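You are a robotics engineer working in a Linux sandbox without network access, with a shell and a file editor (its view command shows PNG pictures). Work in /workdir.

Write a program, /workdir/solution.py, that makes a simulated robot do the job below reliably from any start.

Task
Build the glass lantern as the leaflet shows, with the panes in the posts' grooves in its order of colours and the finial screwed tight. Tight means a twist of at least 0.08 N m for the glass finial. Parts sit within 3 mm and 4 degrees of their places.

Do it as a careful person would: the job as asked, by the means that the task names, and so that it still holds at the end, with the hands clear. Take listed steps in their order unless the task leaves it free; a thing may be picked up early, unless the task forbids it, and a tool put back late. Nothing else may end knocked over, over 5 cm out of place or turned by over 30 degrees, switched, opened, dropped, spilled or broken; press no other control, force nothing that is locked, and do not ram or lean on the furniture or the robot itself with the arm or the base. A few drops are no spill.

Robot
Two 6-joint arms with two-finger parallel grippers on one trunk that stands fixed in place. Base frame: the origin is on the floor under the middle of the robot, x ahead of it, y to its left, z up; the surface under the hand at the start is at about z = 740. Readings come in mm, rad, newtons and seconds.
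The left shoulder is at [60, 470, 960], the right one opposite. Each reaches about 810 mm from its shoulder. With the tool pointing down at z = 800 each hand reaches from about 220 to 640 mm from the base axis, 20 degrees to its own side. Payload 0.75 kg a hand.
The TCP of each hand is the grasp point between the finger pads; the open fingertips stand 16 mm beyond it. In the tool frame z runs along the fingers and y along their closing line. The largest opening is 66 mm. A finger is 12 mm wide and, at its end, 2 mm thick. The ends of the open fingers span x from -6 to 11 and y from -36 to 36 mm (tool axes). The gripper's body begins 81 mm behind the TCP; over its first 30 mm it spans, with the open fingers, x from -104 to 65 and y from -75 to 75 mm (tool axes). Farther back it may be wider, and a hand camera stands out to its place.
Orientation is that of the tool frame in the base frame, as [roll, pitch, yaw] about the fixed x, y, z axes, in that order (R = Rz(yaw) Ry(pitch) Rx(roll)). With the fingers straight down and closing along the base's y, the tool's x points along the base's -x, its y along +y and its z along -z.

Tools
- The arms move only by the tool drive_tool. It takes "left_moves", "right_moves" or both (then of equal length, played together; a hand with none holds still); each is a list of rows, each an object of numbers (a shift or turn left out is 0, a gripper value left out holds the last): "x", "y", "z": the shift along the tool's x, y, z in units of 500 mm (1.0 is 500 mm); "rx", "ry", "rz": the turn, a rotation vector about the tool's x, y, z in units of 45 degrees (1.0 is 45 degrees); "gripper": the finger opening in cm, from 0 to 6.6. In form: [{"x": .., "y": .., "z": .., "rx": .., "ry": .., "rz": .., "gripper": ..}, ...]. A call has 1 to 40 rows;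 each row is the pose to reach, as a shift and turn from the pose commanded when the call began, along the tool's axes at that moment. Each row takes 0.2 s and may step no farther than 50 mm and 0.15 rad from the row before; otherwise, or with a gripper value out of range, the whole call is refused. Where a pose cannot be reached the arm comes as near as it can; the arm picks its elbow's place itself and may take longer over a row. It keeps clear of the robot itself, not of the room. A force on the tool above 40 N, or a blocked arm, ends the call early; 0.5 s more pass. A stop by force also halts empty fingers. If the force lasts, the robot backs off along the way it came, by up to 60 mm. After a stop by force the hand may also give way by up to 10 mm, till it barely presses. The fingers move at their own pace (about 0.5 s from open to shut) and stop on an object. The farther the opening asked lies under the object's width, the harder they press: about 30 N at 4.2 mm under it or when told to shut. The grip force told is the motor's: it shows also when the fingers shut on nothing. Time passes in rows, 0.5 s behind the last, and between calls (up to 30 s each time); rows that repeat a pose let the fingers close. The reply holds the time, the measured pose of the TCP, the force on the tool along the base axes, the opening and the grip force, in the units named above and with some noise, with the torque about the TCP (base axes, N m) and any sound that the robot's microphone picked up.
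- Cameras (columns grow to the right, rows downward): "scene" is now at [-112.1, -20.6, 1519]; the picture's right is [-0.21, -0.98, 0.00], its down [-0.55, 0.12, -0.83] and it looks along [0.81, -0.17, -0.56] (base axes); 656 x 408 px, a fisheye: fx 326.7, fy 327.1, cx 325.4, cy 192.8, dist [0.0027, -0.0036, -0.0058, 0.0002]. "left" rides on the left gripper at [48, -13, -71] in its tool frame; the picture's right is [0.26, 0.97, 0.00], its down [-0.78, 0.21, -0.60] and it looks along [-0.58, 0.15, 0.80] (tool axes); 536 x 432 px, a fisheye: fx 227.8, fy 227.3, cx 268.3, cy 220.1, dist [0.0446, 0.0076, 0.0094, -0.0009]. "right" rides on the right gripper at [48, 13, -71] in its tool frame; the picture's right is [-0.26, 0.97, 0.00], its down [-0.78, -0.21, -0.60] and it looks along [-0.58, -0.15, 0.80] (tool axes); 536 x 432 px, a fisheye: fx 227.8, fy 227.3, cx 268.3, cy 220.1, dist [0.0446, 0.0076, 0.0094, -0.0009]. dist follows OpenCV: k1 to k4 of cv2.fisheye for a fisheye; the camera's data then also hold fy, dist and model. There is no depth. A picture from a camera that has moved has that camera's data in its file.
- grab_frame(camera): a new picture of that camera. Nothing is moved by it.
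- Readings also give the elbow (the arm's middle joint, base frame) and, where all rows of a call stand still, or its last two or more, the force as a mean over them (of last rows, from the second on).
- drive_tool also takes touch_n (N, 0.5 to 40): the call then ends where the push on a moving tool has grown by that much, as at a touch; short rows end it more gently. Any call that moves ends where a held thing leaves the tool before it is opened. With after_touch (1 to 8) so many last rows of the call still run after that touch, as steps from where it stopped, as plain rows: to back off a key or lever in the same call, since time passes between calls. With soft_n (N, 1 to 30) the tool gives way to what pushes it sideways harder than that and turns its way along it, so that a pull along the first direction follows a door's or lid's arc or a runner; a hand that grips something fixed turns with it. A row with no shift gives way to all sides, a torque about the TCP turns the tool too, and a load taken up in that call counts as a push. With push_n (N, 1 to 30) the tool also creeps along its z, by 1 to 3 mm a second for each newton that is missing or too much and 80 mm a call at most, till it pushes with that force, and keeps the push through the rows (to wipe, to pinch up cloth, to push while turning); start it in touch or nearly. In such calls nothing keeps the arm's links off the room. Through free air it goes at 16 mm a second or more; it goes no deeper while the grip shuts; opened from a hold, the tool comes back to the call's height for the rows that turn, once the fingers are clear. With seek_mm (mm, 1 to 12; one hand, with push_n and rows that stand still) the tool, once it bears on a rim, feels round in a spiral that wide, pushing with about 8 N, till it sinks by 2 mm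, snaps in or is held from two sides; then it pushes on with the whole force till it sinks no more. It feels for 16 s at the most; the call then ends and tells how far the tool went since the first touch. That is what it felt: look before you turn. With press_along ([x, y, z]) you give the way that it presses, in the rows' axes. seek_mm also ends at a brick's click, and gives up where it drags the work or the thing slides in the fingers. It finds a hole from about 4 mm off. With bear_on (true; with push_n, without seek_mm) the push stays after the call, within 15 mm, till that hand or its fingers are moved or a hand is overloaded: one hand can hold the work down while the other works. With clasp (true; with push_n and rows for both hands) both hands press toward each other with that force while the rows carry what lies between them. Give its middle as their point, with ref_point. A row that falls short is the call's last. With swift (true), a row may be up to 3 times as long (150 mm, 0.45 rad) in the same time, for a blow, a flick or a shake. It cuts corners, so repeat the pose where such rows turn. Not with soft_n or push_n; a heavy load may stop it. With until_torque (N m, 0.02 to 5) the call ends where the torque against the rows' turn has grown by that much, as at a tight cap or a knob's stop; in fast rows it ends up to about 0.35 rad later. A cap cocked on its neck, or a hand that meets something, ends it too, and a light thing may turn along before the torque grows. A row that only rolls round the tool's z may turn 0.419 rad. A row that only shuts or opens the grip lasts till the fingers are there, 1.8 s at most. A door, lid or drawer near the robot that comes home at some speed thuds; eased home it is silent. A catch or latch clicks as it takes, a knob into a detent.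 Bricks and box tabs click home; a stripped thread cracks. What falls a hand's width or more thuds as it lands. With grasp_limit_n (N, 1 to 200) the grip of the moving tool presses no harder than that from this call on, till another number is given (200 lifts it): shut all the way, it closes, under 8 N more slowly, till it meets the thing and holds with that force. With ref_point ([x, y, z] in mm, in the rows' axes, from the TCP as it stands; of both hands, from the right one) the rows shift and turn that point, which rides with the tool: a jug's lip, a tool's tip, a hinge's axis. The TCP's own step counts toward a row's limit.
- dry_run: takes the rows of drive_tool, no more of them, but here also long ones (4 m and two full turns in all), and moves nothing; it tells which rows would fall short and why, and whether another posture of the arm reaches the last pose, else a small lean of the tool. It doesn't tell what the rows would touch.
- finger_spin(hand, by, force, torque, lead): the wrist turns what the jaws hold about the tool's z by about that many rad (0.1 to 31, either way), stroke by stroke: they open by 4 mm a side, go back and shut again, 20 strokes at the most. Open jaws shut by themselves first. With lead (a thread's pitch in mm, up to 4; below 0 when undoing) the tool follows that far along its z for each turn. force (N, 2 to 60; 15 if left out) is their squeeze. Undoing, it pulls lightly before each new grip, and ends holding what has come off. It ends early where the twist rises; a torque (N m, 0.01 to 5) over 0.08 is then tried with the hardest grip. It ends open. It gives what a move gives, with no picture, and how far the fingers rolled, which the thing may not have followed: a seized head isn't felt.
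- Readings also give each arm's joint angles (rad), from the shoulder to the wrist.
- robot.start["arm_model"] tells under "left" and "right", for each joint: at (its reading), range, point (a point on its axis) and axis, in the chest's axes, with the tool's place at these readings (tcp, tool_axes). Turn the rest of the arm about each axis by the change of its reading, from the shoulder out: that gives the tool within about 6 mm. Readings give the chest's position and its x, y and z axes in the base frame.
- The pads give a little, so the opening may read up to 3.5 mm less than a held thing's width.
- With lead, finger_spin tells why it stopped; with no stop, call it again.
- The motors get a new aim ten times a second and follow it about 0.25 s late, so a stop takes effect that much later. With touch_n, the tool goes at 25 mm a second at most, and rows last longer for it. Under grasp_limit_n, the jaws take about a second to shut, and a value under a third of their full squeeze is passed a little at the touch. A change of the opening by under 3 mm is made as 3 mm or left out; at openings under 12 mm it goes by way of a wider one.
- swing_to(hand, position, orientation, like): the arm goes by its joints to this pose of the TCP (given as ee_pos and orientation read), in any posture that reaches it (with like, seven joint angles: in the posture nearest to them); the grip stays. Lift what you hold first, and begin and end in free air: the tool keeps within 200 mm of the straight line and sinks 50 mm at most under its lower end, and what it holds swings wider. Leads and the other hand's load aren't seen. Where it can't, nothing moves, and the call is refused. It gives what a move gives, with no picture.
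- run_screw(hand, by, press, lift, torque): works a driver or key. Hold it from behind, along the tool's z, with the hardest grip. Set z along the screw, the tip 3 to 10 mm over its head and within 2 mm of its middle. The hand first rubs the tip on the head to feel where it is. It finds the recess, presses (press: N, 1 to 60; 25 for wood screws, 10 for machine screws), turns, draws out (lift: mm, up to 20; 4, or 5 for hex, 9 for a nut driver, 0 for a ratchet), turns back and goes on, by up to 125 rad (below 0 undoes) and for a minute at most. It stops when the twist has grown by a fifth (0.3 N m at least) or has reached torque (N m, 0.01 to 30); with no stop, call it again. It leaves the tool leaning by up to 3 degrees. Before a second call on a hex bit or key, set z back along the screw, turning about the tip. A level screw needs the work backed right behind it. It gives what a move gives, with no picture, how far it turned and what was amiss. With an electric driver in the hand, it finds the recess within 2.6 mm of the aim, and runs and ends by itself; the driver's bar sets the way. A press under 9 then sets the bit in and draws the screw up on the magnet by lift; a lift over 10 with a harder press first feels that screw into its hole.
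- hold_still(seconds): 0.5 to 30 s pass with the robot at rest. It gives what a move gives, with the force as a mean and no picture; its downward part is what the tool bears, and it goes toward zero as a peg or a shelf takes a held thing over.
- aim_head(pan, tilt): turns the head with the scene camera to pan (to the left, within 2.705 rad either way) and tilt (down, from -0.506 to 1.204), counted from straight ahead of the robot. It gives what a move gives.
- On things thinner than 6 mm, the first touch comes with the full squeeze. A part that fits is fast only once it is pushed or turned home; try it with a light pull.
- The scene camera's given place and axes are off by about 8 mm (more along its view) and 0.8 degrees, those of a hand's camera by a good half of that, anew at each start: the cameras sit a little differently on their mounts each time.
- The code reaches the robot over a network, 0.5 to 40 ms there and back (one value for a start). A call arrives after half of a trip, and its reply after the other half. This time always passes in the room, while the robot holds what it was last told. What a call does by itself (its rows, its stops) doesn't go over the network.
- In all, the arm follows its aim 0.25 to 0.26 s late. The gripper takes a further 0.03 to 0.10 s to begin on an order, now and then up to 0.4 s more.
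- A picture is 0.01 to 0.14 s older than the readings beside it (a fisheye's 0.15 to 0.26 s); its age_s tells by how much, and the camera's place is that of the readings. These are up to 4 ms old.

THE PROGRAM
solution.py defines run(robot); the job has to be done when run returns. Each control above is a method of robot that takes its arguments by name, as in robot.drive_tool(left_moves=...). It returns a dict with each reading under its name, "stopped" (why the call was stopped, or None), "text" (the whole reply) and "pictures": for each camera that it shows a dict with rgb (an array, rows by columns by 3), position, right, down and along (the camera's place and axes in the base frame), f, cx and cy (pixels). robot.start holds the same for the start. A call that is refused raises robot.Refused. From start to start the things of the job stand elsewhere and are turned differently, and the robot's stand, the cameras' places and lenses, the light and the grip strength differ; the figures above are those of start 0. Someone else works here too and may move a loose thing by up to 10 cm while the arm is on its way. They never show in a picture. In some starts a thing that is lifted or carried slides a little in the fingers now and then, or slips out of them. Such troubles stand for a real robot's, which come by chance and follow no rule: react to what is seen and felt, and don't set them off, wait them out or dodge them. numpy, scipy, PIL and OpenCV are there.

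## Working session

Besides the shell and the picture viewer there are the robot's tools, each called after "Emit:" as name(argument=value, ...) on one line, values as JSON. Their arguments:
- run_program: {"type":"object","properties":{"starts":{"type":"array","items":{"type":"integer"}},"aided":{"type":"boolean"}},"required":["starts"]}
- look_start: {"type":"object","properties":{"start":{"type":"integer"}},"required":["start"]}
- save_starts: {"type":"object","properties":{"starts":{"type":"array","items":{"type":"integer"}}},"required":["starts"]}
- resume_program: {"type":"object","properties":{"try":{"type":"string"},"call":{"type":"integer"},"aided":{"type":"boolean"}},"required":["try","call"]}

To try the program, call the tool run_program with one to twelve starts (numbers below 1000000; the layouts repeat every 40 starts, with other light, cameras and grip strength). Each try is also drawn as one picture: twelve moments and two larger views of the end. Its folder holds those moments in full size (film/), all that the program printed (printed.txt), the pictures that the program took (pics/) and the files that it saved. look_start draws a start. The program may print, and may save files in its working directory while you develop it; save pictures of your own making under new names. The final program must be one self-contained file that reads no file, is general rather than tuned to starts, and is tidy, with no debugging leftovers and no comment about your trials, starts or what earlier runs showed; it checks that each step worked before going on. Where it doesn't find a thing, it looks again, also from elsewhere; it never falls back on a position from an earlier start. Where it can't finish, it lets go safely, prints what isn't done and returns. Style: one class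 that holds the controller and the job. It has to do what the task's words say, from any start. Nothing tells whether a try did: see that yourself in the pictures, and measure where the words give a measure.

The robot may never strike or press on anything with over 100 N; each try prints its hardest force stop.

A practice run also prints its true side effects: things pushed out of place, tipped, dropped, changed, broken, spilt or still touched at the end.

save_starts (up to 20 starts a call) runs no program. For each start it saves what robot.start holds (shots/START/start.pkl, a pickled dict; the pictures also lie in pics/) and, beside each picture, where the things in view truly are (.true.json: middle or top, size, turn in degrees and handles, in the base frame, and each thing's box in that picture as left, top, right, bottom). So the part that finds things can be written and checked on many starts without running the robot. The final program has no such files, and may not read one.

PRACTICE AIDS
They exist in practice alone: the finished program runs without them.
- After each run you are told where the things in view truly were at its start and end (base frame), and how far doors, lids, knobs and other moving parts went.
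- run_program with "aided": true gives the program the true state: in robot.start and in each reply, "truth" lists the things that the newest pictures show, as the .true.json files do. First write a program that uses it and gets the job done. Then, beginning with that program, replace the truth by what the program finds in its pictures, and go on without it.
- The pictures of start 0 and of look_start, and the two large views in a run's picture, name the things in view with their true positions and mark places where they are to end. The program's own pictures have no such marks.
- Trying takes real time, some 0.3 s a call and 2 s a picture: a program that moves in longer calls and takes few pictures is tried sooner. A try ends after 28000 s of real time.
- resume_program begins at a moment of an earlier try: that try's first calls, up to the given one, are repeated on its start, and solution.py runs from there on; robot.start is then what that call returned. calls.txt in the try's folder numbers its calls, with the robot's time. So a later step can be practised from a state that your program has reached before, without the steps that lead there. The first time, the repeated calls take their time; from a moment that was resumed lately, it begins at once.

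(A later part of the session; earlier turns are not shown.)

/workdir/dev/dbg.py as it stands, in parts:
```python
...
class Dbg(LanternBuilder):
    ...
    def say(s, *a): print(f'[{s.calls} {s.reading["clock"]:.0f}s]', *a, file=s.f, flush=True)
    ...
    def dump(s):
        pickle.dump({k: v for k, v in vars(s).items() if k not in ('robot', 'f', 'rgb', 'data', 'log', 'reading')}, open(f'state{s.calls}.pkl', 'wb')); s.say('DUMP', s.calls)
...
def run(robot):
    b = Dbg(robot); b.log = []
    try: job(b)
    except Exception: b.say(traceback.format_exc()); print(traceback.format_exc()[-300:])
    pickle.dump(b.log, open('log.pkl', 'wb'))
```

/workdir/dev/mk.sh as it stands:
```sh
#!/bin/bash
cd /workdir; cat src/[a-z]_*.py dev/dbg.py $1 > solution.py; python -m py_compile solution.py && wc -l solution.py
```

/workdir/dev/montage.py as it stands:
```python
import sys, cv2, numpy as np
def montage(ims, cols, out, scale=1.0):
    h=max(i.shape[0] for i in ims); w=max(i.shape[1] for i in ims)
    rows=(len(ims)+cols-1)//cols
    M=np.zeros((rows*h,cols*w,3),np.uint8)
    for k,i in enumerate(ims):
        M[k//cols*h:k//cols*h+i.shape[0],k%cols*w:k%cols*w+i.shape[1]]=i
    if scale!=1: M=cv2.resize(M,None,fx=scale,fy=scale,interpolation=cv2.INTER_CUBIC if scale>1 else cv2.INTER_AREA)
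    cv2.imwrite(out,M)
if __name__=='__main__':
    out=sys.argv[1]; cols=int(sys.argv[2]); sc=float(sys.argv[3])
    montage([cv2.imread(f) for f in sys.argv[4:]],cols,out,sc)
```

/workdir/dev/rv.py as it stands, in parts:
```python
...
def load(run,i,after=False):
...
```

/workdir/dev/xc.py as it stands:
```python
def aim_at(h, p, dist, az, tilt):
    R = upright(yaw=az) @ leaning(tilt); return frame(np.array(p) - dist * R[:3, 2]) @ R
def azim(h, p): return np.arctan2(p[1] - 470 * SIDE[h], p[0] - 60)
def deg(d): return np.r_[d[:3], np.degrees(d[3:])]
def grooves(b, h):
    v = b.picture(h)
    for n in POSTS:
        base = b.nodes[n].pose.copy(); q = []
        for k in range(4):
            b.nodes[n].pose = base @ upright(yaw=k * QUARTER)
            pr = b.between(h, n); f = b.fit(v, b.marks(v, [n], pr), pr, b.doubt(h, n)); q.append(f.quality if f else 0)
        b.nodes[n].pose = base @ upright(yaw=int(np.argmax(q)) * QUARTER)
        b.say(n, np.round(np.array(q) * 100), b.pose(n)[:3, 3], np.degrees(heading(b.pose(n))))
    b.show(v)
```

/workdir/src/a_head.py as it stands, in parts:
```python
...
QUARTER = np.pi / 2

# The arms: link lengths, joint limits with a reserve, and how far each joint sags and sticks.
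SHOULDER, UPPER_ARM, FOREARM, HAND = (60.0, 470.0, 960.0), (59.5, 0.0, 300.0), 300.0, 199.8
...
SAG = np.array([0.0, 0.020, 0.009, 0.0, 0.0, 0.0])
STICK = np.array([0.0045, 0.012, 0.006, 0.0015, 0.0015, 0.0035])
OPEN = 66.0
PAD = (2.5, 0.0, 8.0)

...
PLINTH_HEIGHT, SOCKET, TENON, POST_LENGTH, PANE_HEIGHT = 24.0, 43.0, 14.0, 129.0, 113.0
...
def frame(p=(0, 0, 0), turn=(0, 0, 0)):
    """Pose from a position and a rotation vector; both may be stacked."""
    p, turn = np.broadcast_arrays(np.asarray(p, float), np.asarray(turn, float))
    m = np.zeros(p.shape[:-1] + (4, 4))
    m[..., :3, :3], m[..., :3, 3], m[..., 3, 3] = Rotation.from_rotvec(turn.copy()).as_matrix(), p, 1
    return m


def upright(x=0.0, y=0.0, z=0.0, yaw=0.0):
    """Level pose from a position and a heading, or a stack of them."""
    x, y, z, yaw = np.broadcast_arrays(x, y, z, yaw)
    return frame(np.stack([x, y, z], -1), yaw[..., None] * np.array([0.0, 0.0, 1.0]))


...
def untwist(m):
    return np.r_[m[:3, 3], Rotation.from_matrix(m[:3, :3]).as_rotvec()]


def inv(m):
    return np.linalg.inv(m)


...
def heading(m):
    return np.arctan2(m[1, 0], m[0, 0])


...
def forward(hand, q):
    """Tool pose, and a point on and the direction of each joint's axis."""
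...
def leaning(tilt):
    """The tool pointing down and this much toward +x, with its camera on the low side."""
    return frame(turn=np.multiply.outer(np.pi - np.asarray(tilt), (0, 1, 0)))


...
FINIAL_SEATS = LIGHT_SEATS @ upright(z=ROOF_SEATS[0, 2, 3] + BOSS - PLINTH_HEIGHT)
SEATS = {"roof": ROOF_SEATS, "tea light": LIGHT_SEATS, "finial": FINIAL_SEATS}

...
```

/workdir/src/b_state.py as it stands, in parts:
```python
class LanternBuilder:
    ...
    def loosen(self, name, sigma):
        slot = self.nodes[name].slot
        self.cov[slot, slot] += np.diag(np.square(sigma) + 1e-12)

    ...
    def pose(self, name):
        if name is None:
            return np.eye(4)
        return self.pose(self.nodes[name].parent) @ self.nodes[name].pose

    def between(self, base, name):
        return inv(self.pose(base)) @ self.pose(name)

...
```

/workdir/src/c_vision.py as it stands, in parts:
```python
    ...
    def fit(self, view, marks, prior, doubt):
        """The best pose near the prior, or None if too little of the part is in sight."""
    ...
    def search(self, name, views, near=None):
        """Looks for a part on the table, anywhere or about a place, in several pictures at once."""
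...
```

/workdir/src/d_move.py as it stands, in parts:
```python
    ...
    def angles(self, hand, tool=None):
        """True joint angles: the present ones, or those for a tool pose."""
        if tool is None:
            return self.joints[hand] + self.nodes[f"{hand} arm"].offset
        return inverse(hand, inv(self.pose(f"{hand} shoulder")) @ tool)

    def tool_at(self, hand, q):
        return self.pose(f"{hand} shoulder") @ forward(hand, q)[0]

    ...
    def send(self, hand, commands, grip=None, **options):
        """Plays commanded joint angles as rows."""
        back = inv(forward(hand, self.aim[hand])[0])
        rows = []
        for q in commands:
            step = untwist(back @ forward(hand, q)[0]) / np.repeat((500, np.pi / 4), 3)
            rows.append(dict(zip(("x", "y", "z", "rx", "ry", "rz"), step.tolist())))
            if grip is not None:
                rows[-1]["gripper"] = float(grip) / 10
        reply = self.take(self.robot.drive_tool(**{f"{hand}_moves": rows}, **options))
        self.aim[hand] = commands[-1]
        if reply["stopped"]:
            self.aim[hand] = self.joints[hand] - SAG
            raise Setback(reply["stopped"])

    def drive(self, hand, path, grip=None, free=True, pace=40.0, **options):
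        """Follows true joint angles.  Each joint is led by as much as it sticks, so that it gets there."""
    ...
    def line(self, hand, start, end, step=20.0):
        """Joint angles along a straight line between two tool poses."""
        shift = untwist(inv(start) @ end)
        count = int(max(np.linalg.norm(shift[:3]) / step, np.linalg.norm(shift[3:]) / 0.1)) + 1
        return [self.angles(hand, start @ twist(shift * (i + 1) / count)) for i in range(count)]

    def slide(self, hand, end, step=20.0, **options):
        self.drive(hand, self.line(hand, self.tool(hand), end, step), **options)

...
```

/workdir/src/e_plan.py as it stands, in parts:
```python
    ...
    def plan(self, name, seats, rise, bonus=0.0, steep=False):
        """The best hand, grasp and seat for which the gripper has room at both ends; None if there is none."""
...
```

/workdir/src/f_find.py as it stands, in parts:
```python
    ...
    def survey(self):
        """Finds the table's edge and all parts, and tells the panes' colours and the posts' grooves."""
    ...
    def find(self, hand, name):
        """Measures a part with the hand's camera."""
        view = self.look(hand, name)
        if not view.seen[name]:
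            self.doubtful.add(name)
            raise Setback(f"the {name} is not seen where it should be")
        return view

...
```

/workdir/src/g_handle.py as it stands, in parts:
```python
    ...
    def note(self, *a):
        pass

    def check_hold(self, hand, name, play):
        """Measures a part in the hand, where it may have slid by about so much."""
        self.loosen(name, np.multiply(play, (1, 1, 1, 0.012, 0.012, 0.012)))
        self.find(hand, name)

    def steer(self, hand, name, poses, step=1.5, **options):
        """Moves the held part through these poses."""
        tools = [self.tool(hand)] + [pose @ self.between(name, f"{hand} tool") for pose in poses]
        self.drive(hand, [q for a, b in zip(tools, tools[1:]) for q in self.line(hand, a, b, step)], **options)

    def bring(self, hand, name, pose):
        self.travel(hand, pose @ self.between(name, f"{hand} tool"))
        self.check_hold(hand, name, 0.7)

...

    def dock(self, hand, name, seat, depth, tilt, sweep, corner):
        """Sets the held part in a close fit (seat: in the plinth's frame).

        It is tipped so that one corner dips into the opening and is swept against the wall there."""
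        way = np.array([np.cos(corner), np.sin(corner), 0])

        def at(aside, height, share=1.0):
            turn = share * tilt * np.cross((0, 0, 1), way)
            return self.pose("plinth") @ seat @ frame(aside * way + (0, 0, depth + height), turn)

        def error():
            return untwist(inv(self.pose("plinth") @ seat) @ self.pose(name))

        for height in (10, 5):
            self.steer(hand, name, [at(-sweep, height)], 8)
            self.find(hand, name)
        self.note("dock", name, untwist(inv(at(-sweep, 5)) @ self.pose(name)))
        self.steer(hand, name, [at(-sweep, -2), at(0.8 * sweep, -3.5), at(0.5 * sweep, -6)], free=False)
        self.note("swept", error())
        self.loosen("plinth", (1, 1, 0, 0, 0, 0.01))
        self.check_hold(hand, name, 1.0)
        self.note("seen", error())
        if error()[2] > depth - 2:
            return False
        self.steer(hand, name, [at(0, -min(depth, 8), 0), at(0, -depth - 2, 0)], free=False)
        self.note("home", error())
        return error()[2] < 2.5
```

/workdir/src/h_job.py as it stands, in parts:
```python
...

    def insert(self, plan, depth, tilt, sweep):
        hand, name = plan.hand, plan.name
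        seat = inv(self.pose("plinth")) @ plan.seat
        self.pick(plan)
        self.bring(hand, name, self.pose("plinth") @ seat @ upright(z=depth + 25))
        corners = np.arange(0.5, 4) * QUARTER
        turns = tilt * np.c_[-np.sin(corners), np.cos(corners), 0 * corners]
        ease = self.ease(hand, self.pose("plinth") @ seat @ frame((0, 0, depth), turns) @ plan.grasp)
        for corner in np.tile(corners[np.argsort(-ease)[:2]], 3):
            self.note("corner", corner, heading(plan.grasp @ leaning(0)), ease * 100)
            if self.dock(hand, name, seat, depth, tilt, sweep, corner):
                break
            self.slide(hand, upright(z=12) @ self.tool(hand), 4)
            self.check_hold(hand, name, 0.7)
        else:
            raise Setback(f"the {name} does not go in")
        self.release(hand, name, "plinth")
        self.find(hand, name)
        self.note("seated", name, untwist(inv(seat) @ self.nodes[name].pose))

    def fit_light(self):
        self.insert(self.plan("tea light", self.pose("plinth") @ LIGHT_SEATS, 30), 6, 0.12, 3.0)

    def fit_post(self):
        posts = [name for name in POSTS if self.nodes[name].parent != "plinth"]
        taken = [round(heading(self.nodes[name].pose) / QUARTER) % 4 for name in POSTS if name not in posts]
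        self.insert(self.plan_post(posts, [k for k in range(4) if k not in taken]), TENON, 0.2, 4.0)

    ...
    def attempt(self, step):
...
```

```bash
cd /workdir/dev; head -12 ../runs/017_start45/dbg.txt | cut -c1-600; cat > k1.py <<'E'
from rv import *
for run in sys.argv[1:]:
    L=pickle.load(open(f'/workdir/runs/{run}/log.pkl','rb'))
    for c,h,cmd,q,F,T,o in L[:45]:
        tool,pts,ax=forward(h,q); tau=np.cross(ax,(tool[:3,3]-pts)/1000)@F+ax@T
        print(c,h,(1000*(cmd-q+SAG)).round(),np.round(F),tau.round(1),tool[:3,3].round())
E
python k1.py 017_start45
```

```text
[4 8s] search plinth [505.   73.1   0.2] 0.6
[4 8s] search roof [322.7 193.8  -0.7] 0.62
[4 8s] search pane stand [ 518.7 -135.1    1.5] 0.56
[4 8s] search post stand [584.5 288.2   1.3] 0.51
[4 8s] search tea light [ 353.2 -283.9    0. ] 0.63
[4 8s] search finial [736.4  55.8   0.1] 0.5
[4 8s] [390. 440.   0.] 180.98492088277658
[11 22s] REPLY drive_tool {} stopped in row 3 (left hand): the force on the tool passed its limit at 41 N (the readings are from after the stop); the commanded pose is now the measured one | left joints allow a turn about the tool's z of: [2.967, -2.967] stops so far: 1, the hardest at 41 N stopped in row 3 (left hand): the force on the tool passed its limit at 41 N (the readings are from after the stop); the commanded pose is now the measured one
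[11 23s] stopped in row 3 (left hand): the force on the tool passed its limit at 41 N (the readings are from after the stop); the commanded pose is now the measured one
[12 23s] REPLY drive_tool {} stopped in row 4 (left hand): the force on the tool passed its limit at 47 N (the readings are from after the stop); the commanded pose is now the measured one | left joints allow a turn about the tool's z of: [2.967, -3.142] stops so far: 2, the hardest at 47 N stopped in row 4 (left hand): the force on the tool passed its limit at 47 N (the readings are from after the stop); the commanded pose is now the measured one
[12 24s] stopped in row 4 (left hand): the force on the tool passed its limit at 47 N (the readings are from after the stop); the commanded pose is now the measured one
[15 28s] REPLY drive_tool {} stopped in row 3 (left hand): the force on the tool passed its limit at 45 N (the readings are from after the stop); the commanded pose is now the measured one | left joints allow a turn about the tool's z of: [2.967, -2.967] stops so far: 3, the hardest at 47 N stopped in row 3 (left hand): the force on the tool passed its limit at 45 N (the readings are from after the stop); the commanded pose is now the measured one
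1 left [-19.  13.   7.  19.   8. -14.] [ 1. -0.  1.] [-0.  -0.1 -0.5  0.2 -0.2  0. ] [ 257.  469. 1052.]
2 right [-20.  18.   3.  15.  16. -19.] [ 1. -0.  1.] [-0.  -0.  -0.4  0.2 -0.1  0. ] [ 259. -469. 1052.]
5 left [  5.  -5.   2. -47.  -0.  38.] [-1.  1.  1.] [-0.3 -0.   0.4 -0.1  0.2 -0. ] [391. 435. 813.]
6 left [  4.  17.   8. -14.  -7.  13.] [1. 0. 1.] [-0.1 -0.6 -0.5  0.  -0.2  0.1] [390. 439. 769.]
7 left [ -2.  24. -11.  -5.  -8.   5.] [-9. -1. 19.] [ 0.6 -4.1  1.2  0.2  1.6  0. ] [391. 445. 756.]
8 left [  1.  39.   3.  16. -28. -11.] [-14.   1.  37.] [-0.1 -8.9  0.9 -0.   2.6 -0. ] [390. 445. 755.]
9 left [ 16.  24.   7.  19. -18.   2.] [-7.  4. 23.] [-0.9 -5.7 -0.2 -0.4  1.2 -0.1] [390. 445. 756.]
10 left [21. 54. -9.  5. -9.  3.] [-14.   3.  36.] [-0.7 -8.7  0.8 -0.1  2.4  0. ] [391. 445. 755.]
11 left [ 55.  23.  45.   2. -48.  60.] [-1.  1.  1.] [-0.2 -0.2  0.2 -0.   0.1  0. ] [389. 443. 756.]
12 left [ 16.  77. -53.  75. -38. -59.] [-2. -1.  5.] [ 0.4 -1.3 -0.   0.1  0.4 -0. ] [390. 445. 756.]
13 left [39. 17. -4. 16. -3.  2.] [-1.  9. 10.] [-3.  -2.6 -0.5 -0.8  0.4 -0.1] [389. 442. 756.]
14 left [ 26.  46. -18.   9. -11.   6.] [-12.   9.  30.] [-2.5 -6.9  1.3 -0.7  2.2 -0.1] [390. 443. 756.]
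15 left [ -8.  71. -37. -17. -11.  -1.] [-3.  2.  8.] [-0.4 -1.9  0.1 -0.1  0.6 -0. ] [390. 443. 756.]
16 left [ 27.  71. -23.   8. -61.   0.] [-1. -1.  7.] [ 0.3 -2.1 -0.5  0.1  0.2  0. ] [389. 443. 756.]
17 left [  2.  58. -15.  -5. -31.   3.] [-2. -2.  6.] [ 0.6 -1.6 -0.2  0.1  0.3 -0. ] [390. 443. 756.]
18 left [-15.  75. -26.  34. -28. -54.] [-3. -1.  7.] [ 0.2 -1.8  0.1  0.1  0.5  0.1] [390. 443. 756.]
19 left [-4. 11.  3. -4.  5.  2.] [-2.  1. 12.] [-0.2 -3.2 -0.6 -0.1  0.4 -0. ] [389. 443. 756.]
20 left [ 18.  28.  -5.  -3. -19.  12.] [-13.   5.  35.] [-1.1 -8.1  1.  -0.4  2.3 -0.1] [389. 443. 756.]
21 left [  9.  -8. -17. -11.  11.   9.] [ 0.  0. -1.] [-0.2  0.4  0.3  0.   0.   0.1] [388. 440. 836.]
22 left [ 7.  4. 11.  1.  2.  1.] [1. 0. 1.] [-0.1 -0.4 -0.4 -0.1  0.1 -0. ] [392. 440. 815.]
23 left [  2.  13.   7. -24.  -3.  27.] [-0.  0.  0.] [-0.1 -0.1  0.   0.   0.1  0. ] [389. 440. 767.]
24 left [-32.  40. -24. -34. -14.  10.] [ 2. -1.  2.] [ 0.2 -1.1 -1.2 -0.2  0.1 -0. ] [391. 438. 759.]
25 left [-17.  28. -22.  17.  -8. -16.] [-22.  -2.  33.] [ 1.5 -6.2  4.5  0.5  0.6 -0.2] [393. 439. 758.]
26 left [   5.   77.   10. -247.   33.  212.] [-8. -0. 11.] [ 0.3 -2.   1.8  0.2  0.3 -0. ] [392. 439. 759.]
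27 left [-20.  45.  -3. -77.   5.  59.] [-4. -1.  8.] [ 0.6 -2.   0.2 -0.   0.1 -0. ] [392. 438. 759.]
28 left [-19.  42. -42.  14.  -7. -37.] [-6. -1. 10.] [ 0.4 -2.   1.2  0.1  0.2 -0.1] [393. 437. 759.]
29 left [-15.  51.  -9. -61.  -2.  43.] [-4. -0.  9.] [ 0.3 -2.1  0.3  0.1  0.3  0. ] [392. 436. 759.]
30 left [-19.  49. -52.  94. -50. -88.] [-0. -1.  1.] [ 0.2 -0.4 -0.2  0.  -0.   0.1] [394. 434. 759.]
31 left [-16.  27.  14.  37.  -2. -27.] [-3. -6. 22.] [ 2.  -6.7 -2.8 -0.4  0.6  0.1] [394. 434. 758.]
32 left [-23.  62. -14.  21. -12.   3.] [-9. -1. 12.] [ 0.7 -2.1  1.8  0.3  0.1 -0. ] [395. 433. 758.]
33 left [ -8.  45. -12.  -9. -26.  20.] [-7.  1. 11.] [-0.3 -2.   1.5  0.3  0.6 -0. ] [395. 433. 759.]
34 left [-24.  67. -30.   7. -27.  -1.] [-7. -1. 12.] [ 0.6 -2.4  1.1  0.2  0.2 -0. ] [395. 433. 759.]
35 left [ -9.  80. -42.  41.  -4. -54.] [-8.  0. 14.] [ 0.1 -2.9  1.4  0.3  0.7 -0. ] [396. 433. 759.]
36 left [-29.  66.   4. -47. -27.  50.] [-7. -1.  9.] [ 0.4 -1.5  1.8  0.3  0.1 -0. ] [396. 433. 759.]
37 left [-41.  65.  -9. -24. -43.  11.] [-8. -1. 11.] [ 0.5 -2.1  1.6  0.2  0.2 -0. ] [396. 433. 759.]
38 left [ -4. -13.  -3.  -3.  -2.  -1.] [-1. -0. -2.] [ 0.1  0.6  0.6  0.1  0.  -0. ] [390. 440. 837.]
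39 left [-29.   9. -11.  22.  19. -19.] [ 1. -1. -1.] [ 0.2  0.1  0.2  0.1 -0.  -0. ] [ 258.  468. 1049.]
40 right [  4.  25.   1. -42.  -8.  36.] [-1. -2.  1.] [ 0.1  0.1  0.8 -0.   0.5 -0.1] [286. -74. 825.]
41 right [ 5. 10. 10. -7. -5.  6.] [-1.  0.  1.] [ 0.5 -0.3 -0.1  0.2  0.  -0. ] [290. -79. 767.]
42 right [  8.  21.   6.   3. -12.  -3.] [-3. -7. 15.] [-0.5 -5.  -0.1 -0.2  1.4 -0. ] [291. -79. 756.]
43 right [25. 22. -5. 18. -2. -6.] [ 2. -8. 12.] [-2.3 -4.3 -0.4 -0.8  1.  -0.1] [291. -79. 756.]
44 right [ -4.  26. -12.  -3.  -6.  -2.] [ -7. -11.  17.] [ 0.3 -4.6  1.9  0.2  2.6  0. ] [291. -79. 756.]
45 right [  9.  19.   8.  17. -17. -16.] [-3. -9. 20.] [-0.8 -6.8 -0.3 -0.3  1.8 -0.1] [292. -79. 756.]
46 right [-32.   4.  19.   0.  24. -20.] [-1.  7.  5.] [ 2.2 -3.6 -3.6  0.7 -1.2  0. ] [292. -80. 756.]
47 right [ -6.  40.   3. -11. -29.   8.] [-10. -15.  33.] [  0.5 -10.9   0.2   0.1   3.1   0. ] [293. -82. 755.]
```

```bash
cd /workdir/dev; cat > k1.py <<'E'
from rv import *
import re
X=[];Y=[]
for run in sys.argv[1:]:
    L=pickle.load(open(f'/workdir/runs/{run}/log.pkl','rb'))
    stops=[int(m) for m in re.findall(r'\[(\d+) \d+s\] REPLY drive_tool \{\} stopped',open(f'/workdir/runs/{run}/dbg.txt').read())]
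    bad={}
    for c,h,cmd,q,F,T,o in L:
        if c in stops: bad[h]=1
        if c in stops or bad.get(h): continue
        tool,pts,ax=forward(h,q); tau=np.cross(ax,(tool[:3,3]-pts)/1000)@F+ax@T
        X.append(cmd-q+SAG); Y.append(tau)
X=np.array(X);Y=np.array(Y); print(len(X))
for j in range(6):
    k=-(X[:,j]@Y[:,j])/(X[:,j]@X[:,j]); k2=-(Y[:,j]@Y[:,j])/(X[:,j]@Y[:,j]); print(j,round(k,1),round(k2,1),np.std(Y[:,j]+k*X[:,j]).round(2),np.std(Y[:,j]).round(2))
print(np.c_[X[:,1]*1000,Y[:,1],X[:,2]*1000,Y[:,2],X[:,4]*1000,Y[:,4]].round(1))
E
python k1.py 017_start45 017_start53
```

```text
32
0 44.3 80.2 0.5 0.77
1 187.1 234.9 2.15 3.42
2 68.4 177.3 0.72 0.93
3 2.0 85.5 0.26 0.26
4 86.2 130.5 0.66 1.14
5 0.3 21.7 0.04 0.04
[[ 13.5  -0.1   7.   -0.5   7.8  -0.2]
 [ 17.6  -0.    2.8  -0.4  15.6  -0.1]
 [ -4.6  -0.    2.1   0.4  -0.3   0.2]
 [ 16.5  -0.6   7.7  -0.5  -6.7  -0.2]
 [ 24.1  -4.1 -10.6   1.2  -8.2   1.6]
 [ 39.   -8.9   3.2   0.9 -28.4   2.6]
 [ 24.3  -5.7   7.3  -0.2 -17.7   1.2]
 [ 53.8  -8.7  -8.9   0.8  -8.9   2.4]
 [ 25.    0.1   1.4   0.8  -8.5   0.5]
 [  9.9  -0.3  10.   -0.1  -5.4   0. ]
 [ 20.6  -5.    5.8  -0.1 -12.    1.4]
 [ 22.3  -4.3  -4.7  -0.4  -1.9   1. ]
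 [ 25.6  -4.6 -12.2   1.9  -6.3   2.6]
 [ 18.9  -6.8   7.8  -0.3 -17.5   1.8]
 [  3.9  -3.6  19.4  -3.6  23.7  -1.2]
 [ 40.  -10.9   3.5   0.2 -28.7   3.1]
 [ 13.2  -1.4  -6.    0.1   7.4   0.4]
 [ 15.1  -1.2 -10.   -0.2  16.5   0.2]
 [ 16.5  -3.1  -3.   -0.    2.6   0.8]
 [  8.9  -3.6   3.7   0.1  -6.8   1.1]
 [ 40.8 -11.1  10.2  -0.6 -22.7   2.7]
 [ 18.4  -3.8 -10.4   2.2 -11.9   2.4]
 [ 24.5  -5.2  -6.9  -0.2  -0.9   1.5]
 [ 22.6  -7.3   7.1   0.9 -30.6   2.8]
 [-13.3   0.3 -11.5   0.2   4.3   0. ]
 [ -9.6   0.2  11.3  -0.4   2.7  -0.3]
 [  5.4   0.    6.2  -0.    0.9  -0.1]
 [ 31.8  -6.2  -1.7   0.3 -11.6   1.2]
 [ 14.9  -0.1   8.6  -0.4   2.   -0.1]
 [ 15.5   0.2   0.7  -0.3  14.9  -0.3]
 [  1.9  -0.3  18.1  -0.3  -4.3  -0.1]
 [ 17.4  -0.5   0.9  -0.7   3.2  -0.3]]
```

```bash
cd /workdir; python - <<'E'
p='src/a_head.py'; s=open(p).read()
s=s.replace('''OPEN = 66.0
''','''STIFFNESS = np.array([80e3, 230e3, 170e3, 85e3, 100e3, 25e3])
OPEN = 66.0
''').replace("and how far each joint sags and sticks.","how far each joint sags and sticks, and N mm per rad.")
open(p,'w').write(s)
p='src/d_move.py'; s=open(p).read()
s=s.replace('''            self.aim[hand] = self.joints[hand] - SAG
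            raise''','''            self.aim[hand] = self.joints[hand]
            raise''')
s=s.replace('''    def slide(''','''    def pushing(self, hand, tool, point, force):
        """The pose to aim at for the soft arm to push with this force at this point while the tool stays."""
        q = self.angles(hand, tool)
        _, points, axes = forward(hand, q)
        return self.tool_at(hand, q + np.cross(axes, point - points) @ force / STIFFNESS)

    def slide(''')
open(p,'w').write(s)
p='src/g_handle.py'; s=open(p).read()
a=s.index('    def steer'); b=s.index('    def bring')
s=s[:a]+'''    def steer(self, hand, name, poses, step=1.5, forces=None, **options):
        """Moves the held part through these poses, pushing at its foot with a force at each."""
        tools = [pose @ self.between(name, f"{hand} tool") for pose in poses]
        if forces is not None:
            tools = [self.pushing(hand, tool, pose[:3, 3], force) for tool, pose, force in zip(tools, poses, forces)]
        tools.insert(0, self.tool(hand))
        self.drive(hand, [q for a, b in zip(tools, tools[1:]) for q in self.line(hand, a, b, step)], **options)

'''+s[b:]
a=s.index('    def dock')
s=s[:a]+'''    def dock(self, hand, name, seat, fit, corner):
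        """Sets the held part in a close fit (seat: in the plinth's frame).  Tells whether it went in.

        It is tipped so that one corner dips into the opening, and is stroked against the wall
        there, a little lower each time, until the rest drops in too."""
        way, down = np.array([np.cos(corner), np.sin(corner), 0]), np.array([0, 0, -1.0])

        def at(aside, dip, share=1.0):
            turn = share * fit.tilt * np.cross((0, 0, 1), way)
            return self.pose("plinth") @ seat @ frame(aside * way + (0, 0, fit.depth + share * fit.tilt * fit.radius - dip), turn)

        def error():
            return untwist(inv(self.pose("plinth") @ seat) @ self.pose(name))

        for dip in (-9, -3):
            self.steer(hand, name, [at(-3, dip)], 8)
            self.find(hand, name)
        self.note("dock", name, untwist(inv(at(-3, -3)) @ self.pose(name)))
        side = (self.pose("plinth") @ seat)[:3, :3] @ way
        strokes = [stroke for dip in fit.dips for stroke in ((at(-3, dip), 0 * side), (at(1, dip), fit.push * side))]
        poses, forces = zip(*strokes, (at(0, fit.dips[-1] + 1.5), fit.push * side + down))
        self.steer(hand, name, poses, 2.0, forces, free=False)
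        self.note("swept", error())
        self.loosen("plinth", (1, 1, 0, 0, 0, 0.01))
        self.check_hold(hand, name, 1.0)
        self.note("seen", error())
        if error()[2] > fit.depth - fit.caught or np.hypot(*error()[:2]) > 3:
            return False
        self.steer(hand, name, [at(0, min(fit.depth, 7), 0), at(0, fit.depth, 0)], 1.5, [0.5 * down, 2.5 * down], free=False)
        self.note("home", error())
        return error()[2] < 3
'''
open(p,'w').write(s)
p='src/a_head.py'; s=open(p).read()
s=s.replace('''SEATS = {"roof"''','''# Close fits: their depth, the part's half diagonal, and how it is worked in.
POST_FIT = SimpleNamespace(depth=TENON, radius=7.3, tilt=0.24, dips=(1.0, 2.2, 3.4, 4.6), push=1.6, caught=1.8)
LIGHT_FIT = SimpleNamespace(depth=6.0, radius=19.2, tilt=0.1, dips=(1.0, 2.2, 3.4, 4.6), push=1.6, caught=1.2)
SEATS = {"roof"''')
open(p,'w').write(s)
p='src/h_job.py'; s=open(p).read()
s=s.replace("def insert(self, plan, depth, tilt, sweep):","def insert(self, plan, fit):").replace("upright(z=depth + 25)","upright(z=fit.depth + 25)").replace("turns = tilt *","turns = fit.tilt *").replace("frame((0, 0, depth), turns)","frame((0, 0, fit.depth), turns)").replace("seat, depth, tilt, sweep, corner","seat, fit, corner").replace("6, 0.12, 3.0)","LIGHT_FIT)").replace("TENON, 0.2, 4.0)","POST_FIT)")
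s=s.replace('''            self.note("corner", corner, heading(plan.grasp @ leaning(0)), ease * 100)\n''','')
open(p,'w').write(s)
E
cat > dev/x8.py <<'E'
def trial(b, reps):
    dock = b.dock
    def many(hand, name, seat, fit, corner):
        for i in range(reps):
            ok = dock(hand, name, seat, fit, corner); b.say('TRIAL', name, round(corner, 1), round(heading(inv(seat)@inv(b.pose('plinth'))@b.tool(hand)@leaning(0)),1), ok)
            b.slide(hand, upright(z=22) @ b.tool(hand), 4); b.check_hold(hand, name, 0.7)
            corner = (corner + QUARTER * (1 if i % 2 == 0 else -1)) 
        b.dock = dock
        return dock(hand, name, seat, fit, corner)
    b.dock = many
def job(b):
    b.survey(); b.dump()
    b.attempt(b.lay_out); b.dump()
    trial(b, 3); b.attempt(b.fit_light); b.dump()
    for i in range(4): trial(b, 2); b.attempt(b.fit_post); b.dump()
E
dev/mk.sh "dev/xc.py dev/x8.py"
```

```text
1345 solution.py
```

Emit:
run_program(starts=[45,47,53,61])

```text
start 45: the program ran to its end; ended at 149 s after 89 calls; force stops 0; side effects: none; picture: runs/018_start45/film.png
truly, at the start (base frame, mm): lantern plinth middle [487.0, 67.0, 755.0], turned -172.0 degrees; grooved corner post middle [589.0, 358.0, 812.0], turned -104.0 degrees; grooved corner post middle [576.0, 304.0, 812.0], turned -104.0 degrees; grooved corner post middle [562.0, 251.0, 812.0], turned -14.0 degrees; grooved corner post middle [549.0, 198.0, 812.0], turned 166.0 degrees; teal lantern pane middle [543.0, -88.0, 802.0], turned -97.0 degrees; yellow lantern pane middle [464.0, -79.0, 802.0], turned -97.0 degrees; red lantern pane middle [527.0, -199.0, 802.0], turned -97.0 degrees; blue lantern pane middle [451.0, -190.0, 802.0], turned -97.0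 degrees; battery tea light middle [331.0, -280.0, 759.0], turned -107.0 degrees; lantern roof middle [311.0, 189.0, 765.0], turned 49.0 degrees; pane stand middle [495.0, -139.0, 753.0], turned -97.0 degrees; post stand middle [569.0, 278.0, 751.0], turned -104.0 degrees; lantern leaflet middle [752.0, 150.0, 873.0], turned -87.0 degrees
truly, at the end (base frame, mm): lantern plinth middle [308.0, -20.0, 755.0], turned 179.0 degrees; grooved corner post middle [589.0, 358.0, 812.0], turned -104.0 degrees; grooved corner post middle [576.0, 304.0, 812.0], turned -104.0 degrees; grooved corner post middle [562.0, 251.0, 812.0], turned -14.0 degrees; grooved corner post middle [549.0, 198.0, 812.0], turned 166.0 degrees; teal lantern pane middle [543.0, -88.0, 802.0], turned -97.0 degrees; yellow lantern pane middle [464.0, -79.0, 802.0], turned -97.0 degrees; blue lantern pane middle [451.0, -190.0, 802.0], turned -97.0 degrees; battery tea light middle [308.0, -19.0, 783.0], turned -103.0 degrees; lantern roof middle [311.0, 189.0, 765.0], turned 49.0 degrees; glass finial middle [620.0, -100.0, 754.0], turned -41.0 degrees; pane stand middle [495.0, -139.0, 753.0], turned -97.0 degrees; post stand middle [569.0, 278.0, 751.0], turned -104.0 degrees
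f'state{s.calls}.pkl', 'wb')); s.say('DUMP', s.calls)
    ~~~~~~~~~~~^^^^^^^^^^^^^^^^^^^^^^^^^^^^^^^^^^^^^^^^^^^^^^^^^^^^^^^^^^^^^^^^^^^^^^^^^^^^^^^^^^^^^^^^^^^^^^^^^^^^^^^^^^^^^^^^^^^^^^^^^^^^^^^^^^^
_pickle.PicklingError: Can't pickle <class '<run_path>.Dbg'>: import of module '<run_path>' failed

start 47: the program ran to its end; ended at 134 s after 79 calls; force stops 0; side effects: none; picture: runs/018_start47/film.png
truly, at the start (base frame, mm): lantern plinth middle [363.0, 52.0, 755.0], turned 82.0 degrees; grooved corner post middle [555.0, 251.0, 812.0], turned -85.0 degrees; grooved corner post middle [560.0, 197.0, 812.0], turned -85.0 degrees; grooved corner post middle [564.0, 142.0, 812.0], turned 5.0 degrees; grooved corner post middle [569.0, 87.0, 812.0], turned -175.0 degrees; teal lantern pane middle [530.0, -135.0, 802.0], turned -93.0 degrees; yellow lantern pane middle [450.0, -130.0, 802.0], turned -93.0 degrees; red lantern pane middle [520.0, -246.0, 802.0], turned -93.0 degrees; blue lantern pane middle [443.0, -242.0, 802.0], turned -93.0 degrees; battery tea light middle [478.0, 3.0, 759.0], turned -165.0 degrees; lantern roof middle [329.0, 233.0, 765.0], turned -129.0 degrees; glass finial middle [286.0, -197.0, 754.0], turned 38.0 degrees; post stand middle [562.0, 169.0, 751.0], turned -85.0 degrees; pane stand middle [485.0, -188.0, 753.0], turned -93.0 degrees
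truly, at the end (base frame, mm): lantern plinth middle [302.0, -52.0, 755.0], turned 80.0 degrees; grooved corner post middle [555.0, 251.0, 812.0], turned -85.0 degrees; grooved corner post middle [560.0, 197.0, 812.0], turned -85.0 degrees; grooved corner post middle [564.0, 142.0, 812.0], turned 5.0 degrees; grooved corner post middle [569.0, 87.0, 812.0], turned -175.0 degrees; teal lantern pane middle [530.0, -135.0, 802.0], turned -93.0 degrees; yellow lantern pane middle [450.0, -130.0, 802.0], turned -93.0 degrees; red lantern pane middle [520.0, -246.0, 802.0], turned -93.0 degrees; blue lantern pane middle [443.0, -242.0, 802.0], turned -93.0 degrees; battery tea light middle [301.0, -53.0, 783.0], turned -167.0 degrees; lantern roof middle [329.0, 233.0, 765.0], turned -129.0 degrees; glass finial middle [286.0, -197.0, 754.0], turned 38.0 degrees; pane stand middle [485.0, -188.0, 753.0], turned -93.0 degrees; post stand middle [562.0, 169.0, 751.0], turned -85.0 degrees
f'state{s.calls}.pkl', 'wb')); s.say('DUMP', s.calls)
    ~~~~~~~~~~~^^^^^^^^^^^^^^^^^^^^^^^^^^^^^^^^^^^^^^^^^^^^^^^^^^^^^^^^^^^^^^^^^^^^^^^^^^^^^^^^^^^^^^^^^^^^^^^^^^^^^^^^^^^^^^^^^^^^^^^^^^^^^^^^^^^
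_pickle.PicklingError: Can't pickle <class '<run_path>.Dbg'>: import of module '<run_path>' failed

start 53: the program ran to its end; ended at 137 s after 79 calls; force stops 0; side effects: none; picture: runs/018_start53/film.png
truly, at the start (base frame, mm): lantern plinth middle [372.0, 15.0, 755.0], turned 58.0 degrees; grooved corner post middle [526.0, 270.0, 812.0], turned -70.0 degrees; grooved corner post middle [545.0, 218.0, 812.0], turned -70.0 degrees; grooved corner post middle [565.0, 167.0, 812.0], turned 20.0 degrees; grooved corner post middle [584.0, 115.0, 812.0], turned -160.0 degrees; teal lantern pane middle [582.0, -164.0, 802.0], turned -95.0 degrees; yellow lantern pane middle [503.0, -157.0, 802.0], turned -95.0 degrees; red lantern pane middle [569.0, -275.0, 802.0], turned -95.0 degrees; blue lantern pane middle [493.0, -268.0, 802.0], turned -95.0 degrees; battery tea light middle [401.0, -248.0, 759.0], turned -136.0 degrees; lantern roof middle [379.0, 294.0, 765.0], turned 44.0 degrees; glass finial middle [326.0, -267.0, 754.0], turned 73.0 degrees; pane stand middle [536.0, -216.0, 753.0], turned -95.0 degrees; lantern leaflet middle [776.0, -110.0, 873.0], turned -99.0 degrees; post stand middle [555.0, 192.0, 751.0], turned -70.0 degrees
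truly, at the end (base frame, mm): lantern plinth middle [304.0, -10.0, 755.0], turned 90.0 degrees; grooved corner post middle [526.0, 270.0, 812.0], turned -70.0 degrees; grooved corner post middle [545.0, 218.0, 812.0], turned -70.0 degrees; grooved corner post middle [565.0, 167.0, 812.0], turned 20.0 degrees; grooved corner post middle [584.0, 115.0, 812.0], turned -160.0 degrees; teal lantern pane middle [582.0, -164.0, 802.0], turned -95.0 degrees; yellow lantern pane middle [503.0, -157.0, 802.0], turned -95.0 degrees; red lantern pane middle [569.0, -275.0, 802.0], turned -95.0 degrees; blue lantern pane middle [493.0, -268.0, 802.0], turned -95.0 degrees; battery tea light middle [304.0, -9.0, 783.0], turned -135.0 degrees; lantern roof middle [379.0, 294.0, 765.0], turned 44.0 degrees; glass finial middle [326.0, -267.0, 754.0], turned 73.0 degrees; pane stand middle [536.0, -216.0, 753.0], turned -95.0 degrees; post stand middle [555.0, 192.0, 751.0], turned -70.0 degrees
f'state{s.calls}.pkl', 'wb')); s.say('DUMP', s.calls)
    ~~~~~~~~~~~^^^^^^^^^^^^^^^^^^^^^^^^^^^^^^^^^^^^^^^^^^^^^^^^^^^^^^^^^^^^^^^^^^^^^^^^^^^^^^^^^^^^^^^^^^^^^^^^^^^^^^^^^^^^^^^^^^^^^^^^^^^^^^^^^^^
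_pickle.PicklingError: Can't pickle <class '<run_path>.Dbg'>: import of module '<run_path>' failed

start 61: the program ran to its end; ended at 160 s after 101 calls; force stops 0; side effects: none; picture: runs/018_start61/film.png
truly, at the start (base frame, mm): lantern plinth middle [464.0, 67.0, 755.0], turned -3.0 degrees; grooved corner post middle [589.0, 344.0, 812.0], turned -91.0 degrees; grooved corner post middle [588.0, 289.0, 812.0], turned -91.0 degrees; grooved corner post middle [588.0, 234.0, 812.0], turned -1.0 degrees; grooved corner post middle [587.0, 179.0, 812.0], turned 179.0 degrees; teal lantern pane middle [594.0, -146.0, 802.0], turned -106.0 degrees; yellow lantern pane middle [517.0, -124.0, 802.0], turned -106.0 degrees; red lantern pane middle [559.0, -253.0, 802.0], turned -106.0 degrees; blue lantern pane middle [486.0, -231.0, 802.0], turned -106.0 degrees; battery tea light middle [285.0, -48.0, 759.0], turned 108.0 degrees; lantern roof middle [395.0, 286.0, 765.0], turned -1.0 degrees; glass finial middle [367.0, -202.0, 754.0], turned -168.0 degrees; pane stand middle [538.0, -188.0, 753.0], turned -106.0 degrees; post stand middle [588.0, 261.0, 751.0], turned -91.0 degrees
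truly, at the end (base frame, mm): lantern plinth middle [299.0, -12.0, 755.0], turned 0.0 degrees; grooved corner post middle [589.0, 344.0, 812.0], turned -91.0 degrees; grooved corner post middle [588.0, 289.0, 812.0], turned -91.0 degrees; grooved corner post middle [588.0, 234.0, 812.0], turned -1.0 degrees; grooved corner post middle [587.0, 179.0, 812.0], turned 179.0 degrees; teal lantern pane middle [594.0, -146.0, 802.0], turned -106.0 degrees; yellow lantern pane middle [517.0, -124.0, 802.0], turned -106.0 degrees; red lantern pane middle [559.0, -253.0, 802.0], turned -106.0 degrees; blue lantern pane middle [486.0, -231.0, 802.0], turned -106.0 degrees; battery tea light middle [298.0, -12.0, 783.0], turned 112.0 degrees; lantern roof middle [395.0, 286.0, 765.0], turned -1.0 degrees; glass finial middle [367.0, -202.0, 754.0], turned -168.0 degrees; pane stand middle [538.0, -188.0, 753.0], turned -106.0 degrees; post stand middle [588.0, 261.0, 751.0], turned -91.0 degrees
f'state{s.calls}.pkl', 'wb')); s.say('DUMP', s.calls)
    ~~~~~~~~~~~^^^^^^^^^^^^^^^^^^^^^^^^^^^^^^^^^^^^^^^^^^^^^^^^^^^^^^^^^^^^^^^^^^^^^^^^^^^^^^^^^^^^^^^^^^^^^^^^^^^^^^^^^^^^^^^^^^^^^^^^^^^^^^^^^^^
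_pickle.PicklingError: Can't pickle <class '<run_path>.Dbg'>: import of module '<run_path>' failed
```

```bash
cd /workdir; cat > dev/dk.py <<'E'
import sys,re,glob
for d in sorted(glob.glob(f'/workdir/runs/{sys.argv[1]}*')):
    print('==',d[-11:]); line=''
    for l in open(d+'/dbg.txt'):
        l=l.rstrip(); m=re.search(r'NOTE (dock|swept|seen|home|seated)\D*(\d )?\[(.*?)\] F (.*)',l)
        if m:
            v=m[3].split()
            if m[1]=='dock':
                if line: print(line)
                line=l.split(']')[0]+'] '+l.split('dock ')[1][:6]
            line+=f" {m[1]} {' '.join(v[:3] if m[1] in ('dock','swept','home') else v)};"
            if m[1]=='swept': line+=' F'+m[4].split()[-1]
        elif 'TRIAL' in l: line+=' '+' '.join(l.split()[-3:])
        elif any(k in l for k in ('SETBACK','REPLY','Error','DUMP')):
            if line: print(line)
            line=''; print(l[:200])
    print(line)
E
python dev/dk.py 018
```

```text
== 018_start45
[13 28s] DUMP 13
[29 53s] DUMP 29
[34 65s] NOTE SETBACK the tea light is not seen where it should be F [0.6 0.8 0.8]
[55 89s] tea li dock -0.2 0.7 -0.6; swept 1.8 1.7 2.7; F3.7] seen 0.2 0.5 2.5 -3.8 4.3 0.1; home 1.2 0.9 0.8; 0.8 2.6 True
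[64 104s] tea li dock 0.5 0.1 -0.4; swept -0.5 0.9 2.8; F4.1] seen -0.6 0.5 2.5 -4.1 -3.8 0.1; home -0.6 1. 0.9; 2.4 2.6 True
[73 120s] tea li dock -0.5 -0.2 -0.2; swept 2. 0.5 2.5; F5.6] seen 0.3 0.4 2.2 -3.6 4. -0.1; home 0.9 0.2 0.8; 0.8 2.6 True
[82 134s] tea li dock 1.3 -0.9 0.4; swept -1. 1.5 2.6; F6.1] seen -0.6 0.6 2.4 -3.9 -3.8 -0.3; home 0. 1. 0.7; seated -0. 1.1 0.4 0.5 0.3 -0.5;
    pickle.dump({k: v for k, v in vars(s).items() if k not in ('robot', 'f', 'rgb', 'data', 'log', 'reading')}, open(f'state{s.calls}.pkl', 'wb')); s.say('DUMP', s.calls)
_pickle.PicklingError: Can't pickle <class '<run_path>.Dbg'>: import of module '<run_path>' failed

== 018_start47
[13 28s] DUMP 13
[29 52s] DUMP 29
[44 67s] tea li dock 0.7 1.6 -0.2; swept 1.4 -0.9 3.8; F8.1] seen 1.2 -0.2 3. -4.6 3.4 -0.6; home 1. -0.4 2.2; 0.8 -0.5 True
[54 86s] tea li dock 0.1 -1. 2.4; swept -0.6 -1. 3.7; F4.3] seen -0.5 -0.8 3.1 -4.5 -4.5 -0.; home -0.1 -0.8 1.8; 2.4 -0.5 True
[63 101s] tea li dock -0.6 -1.1 2.7; swept 1.1 -0.4 3.5; F8.1] seen 1.1 -0.7 3. -4.4 3.3 -0.1; home 0.8 -0.2 1.8; 0.8 -0.5 True
[73 119s] tea li dock 0. -0.3 2.1; swept -0.8 -1.4 3.6; F2.8] seen -0.7 -0.6 3.1 -4.4 -4.6 -0.5; home -0.5 -0.6 1.3; seated -0.8 -0.6 1.4 -0.2 0.1 -0.5;
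    pickle.dump({k: v for k, v in vars(s).items() if k not in ('robot', 'f', 'rgb', 'data', 'log', 'reading')}, open(f'state{s.calls}.pkl', 'wb')); s.say('DUMP', s.calls)
_pickle.PicklingError: Can't pickle <class '<run_path>.Dbg'>: import of module '<run_path>' failed

== 018_start53
[13 28s] DUMP 13
[29 53s] DUMP 29
[45 76s] tea li dock 0.5 1.1 -0.1; swept 2.8 1.8 2.8; F1.4] seen 0.8 0.1 2.4 -3.4 4. 0.1; home 1.1 1.5 0.; 0.8 1.6 True
[54 91s] tea li dock 0.2 1.1 -0.6; swept -1.5 1.2 3.; F1.3] seen -0.1 0.8 2.7 -3.5 -4.2 0.3; home 0. 0.7 0.6; 2.4 1.6 True
[63 107s] tea li dock 0.2 0.3 -0.6; swept 2.1 1.7 2.5; F4.7] seen 0.6 0.6 2.4 -3.7 3.9 0.2; home 0.8 1.3 0.8; 0.8 1.6 True
[72 121s] tea li dock 1.1 -0.3 0.4; swept -0.3 1.3 2.4; F5.2] seen 0.7 1.2 2.3 -3.8 -4.4 -0.2; home 0.3 1.5 0.4; seated 0.5 1.4 0.1 0.3 -0.1 -0.2;
    pickle.dump({k: v for k, v in vars(s).items() if k not in ('robot', 'f', 'rgb', 'data', 'log', 'reading')}, open(f'state{s.calls}.pkl', 'wb')); s.say('DUMP', s.calls)
_pickle.PicklingError: Can't pickle <class '<run_path>.Dbg'>: import of module '<run_path>' failed

== 018_start61
[13 28s] DUMP 13
[49 78s] DUMP 49
[66 94s] tea li dock -0.7 -1. 2.9; swept 0.8 0.9 3.1; F6.5] seen 0.5 -0.1 2.4 -4. 3.6 0.4; home -0.2 -0.1 1.1; 0.8 0.0 True
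[76 113s] tea li dock -0.4 -1. 2.4; swept 0.3 -0.2 3.1; F3.9] seen 0.2 0.1 2.8 -3.9 -4.3 -0.3; home 0.2 -0.8 1.4; 2.4 0.0 True
[85 127s] tea li dock -1.6 -3. 3.; swept 1.5 0.4 2.9; F7.9] seen 0.2 0.6 2.5 -4.5 3.8 -0.1; home 0.9 1.4 1.1; 0.8 0.0 True
[95 146s] tea li dock 0.8 -0.5 2.1; swept -0.8 0.2 3.; F4.2] seen -0.6 -0.4 3. -4. -4.1 -0.2; home -0.6 -0.7 1.8; seated -0.3 -0.6 0.8 -0. -0.2 -0.2;
    pickle.dump({k: v for k, v in vars(s).items() if k not in ('robot', 'f', 'rgb', 'data', 'log', 'reading')}, open(f'state{s.calls}.pkl', 'wb')); s.say('DUMP', s.calls)
_pickle.PicklingError: Can't pickle <class '<run_path>.Dbg'>: import of module '<run_path>' failed
```

```bash
cd /workdir; sed -i "s/'log', 'reading')/'log', 'reading', 'dock')/; s/print(traceback.format_exc()\[-300:\])/print(traceback.format_exc()[-120:])/" dev/dbg.py; sed -i 's/trial(b, 3); //' dev/x8.py; dev/mk.sh "dev/xc.py dev/x8.py"
```

```text
1345 solution.py
```

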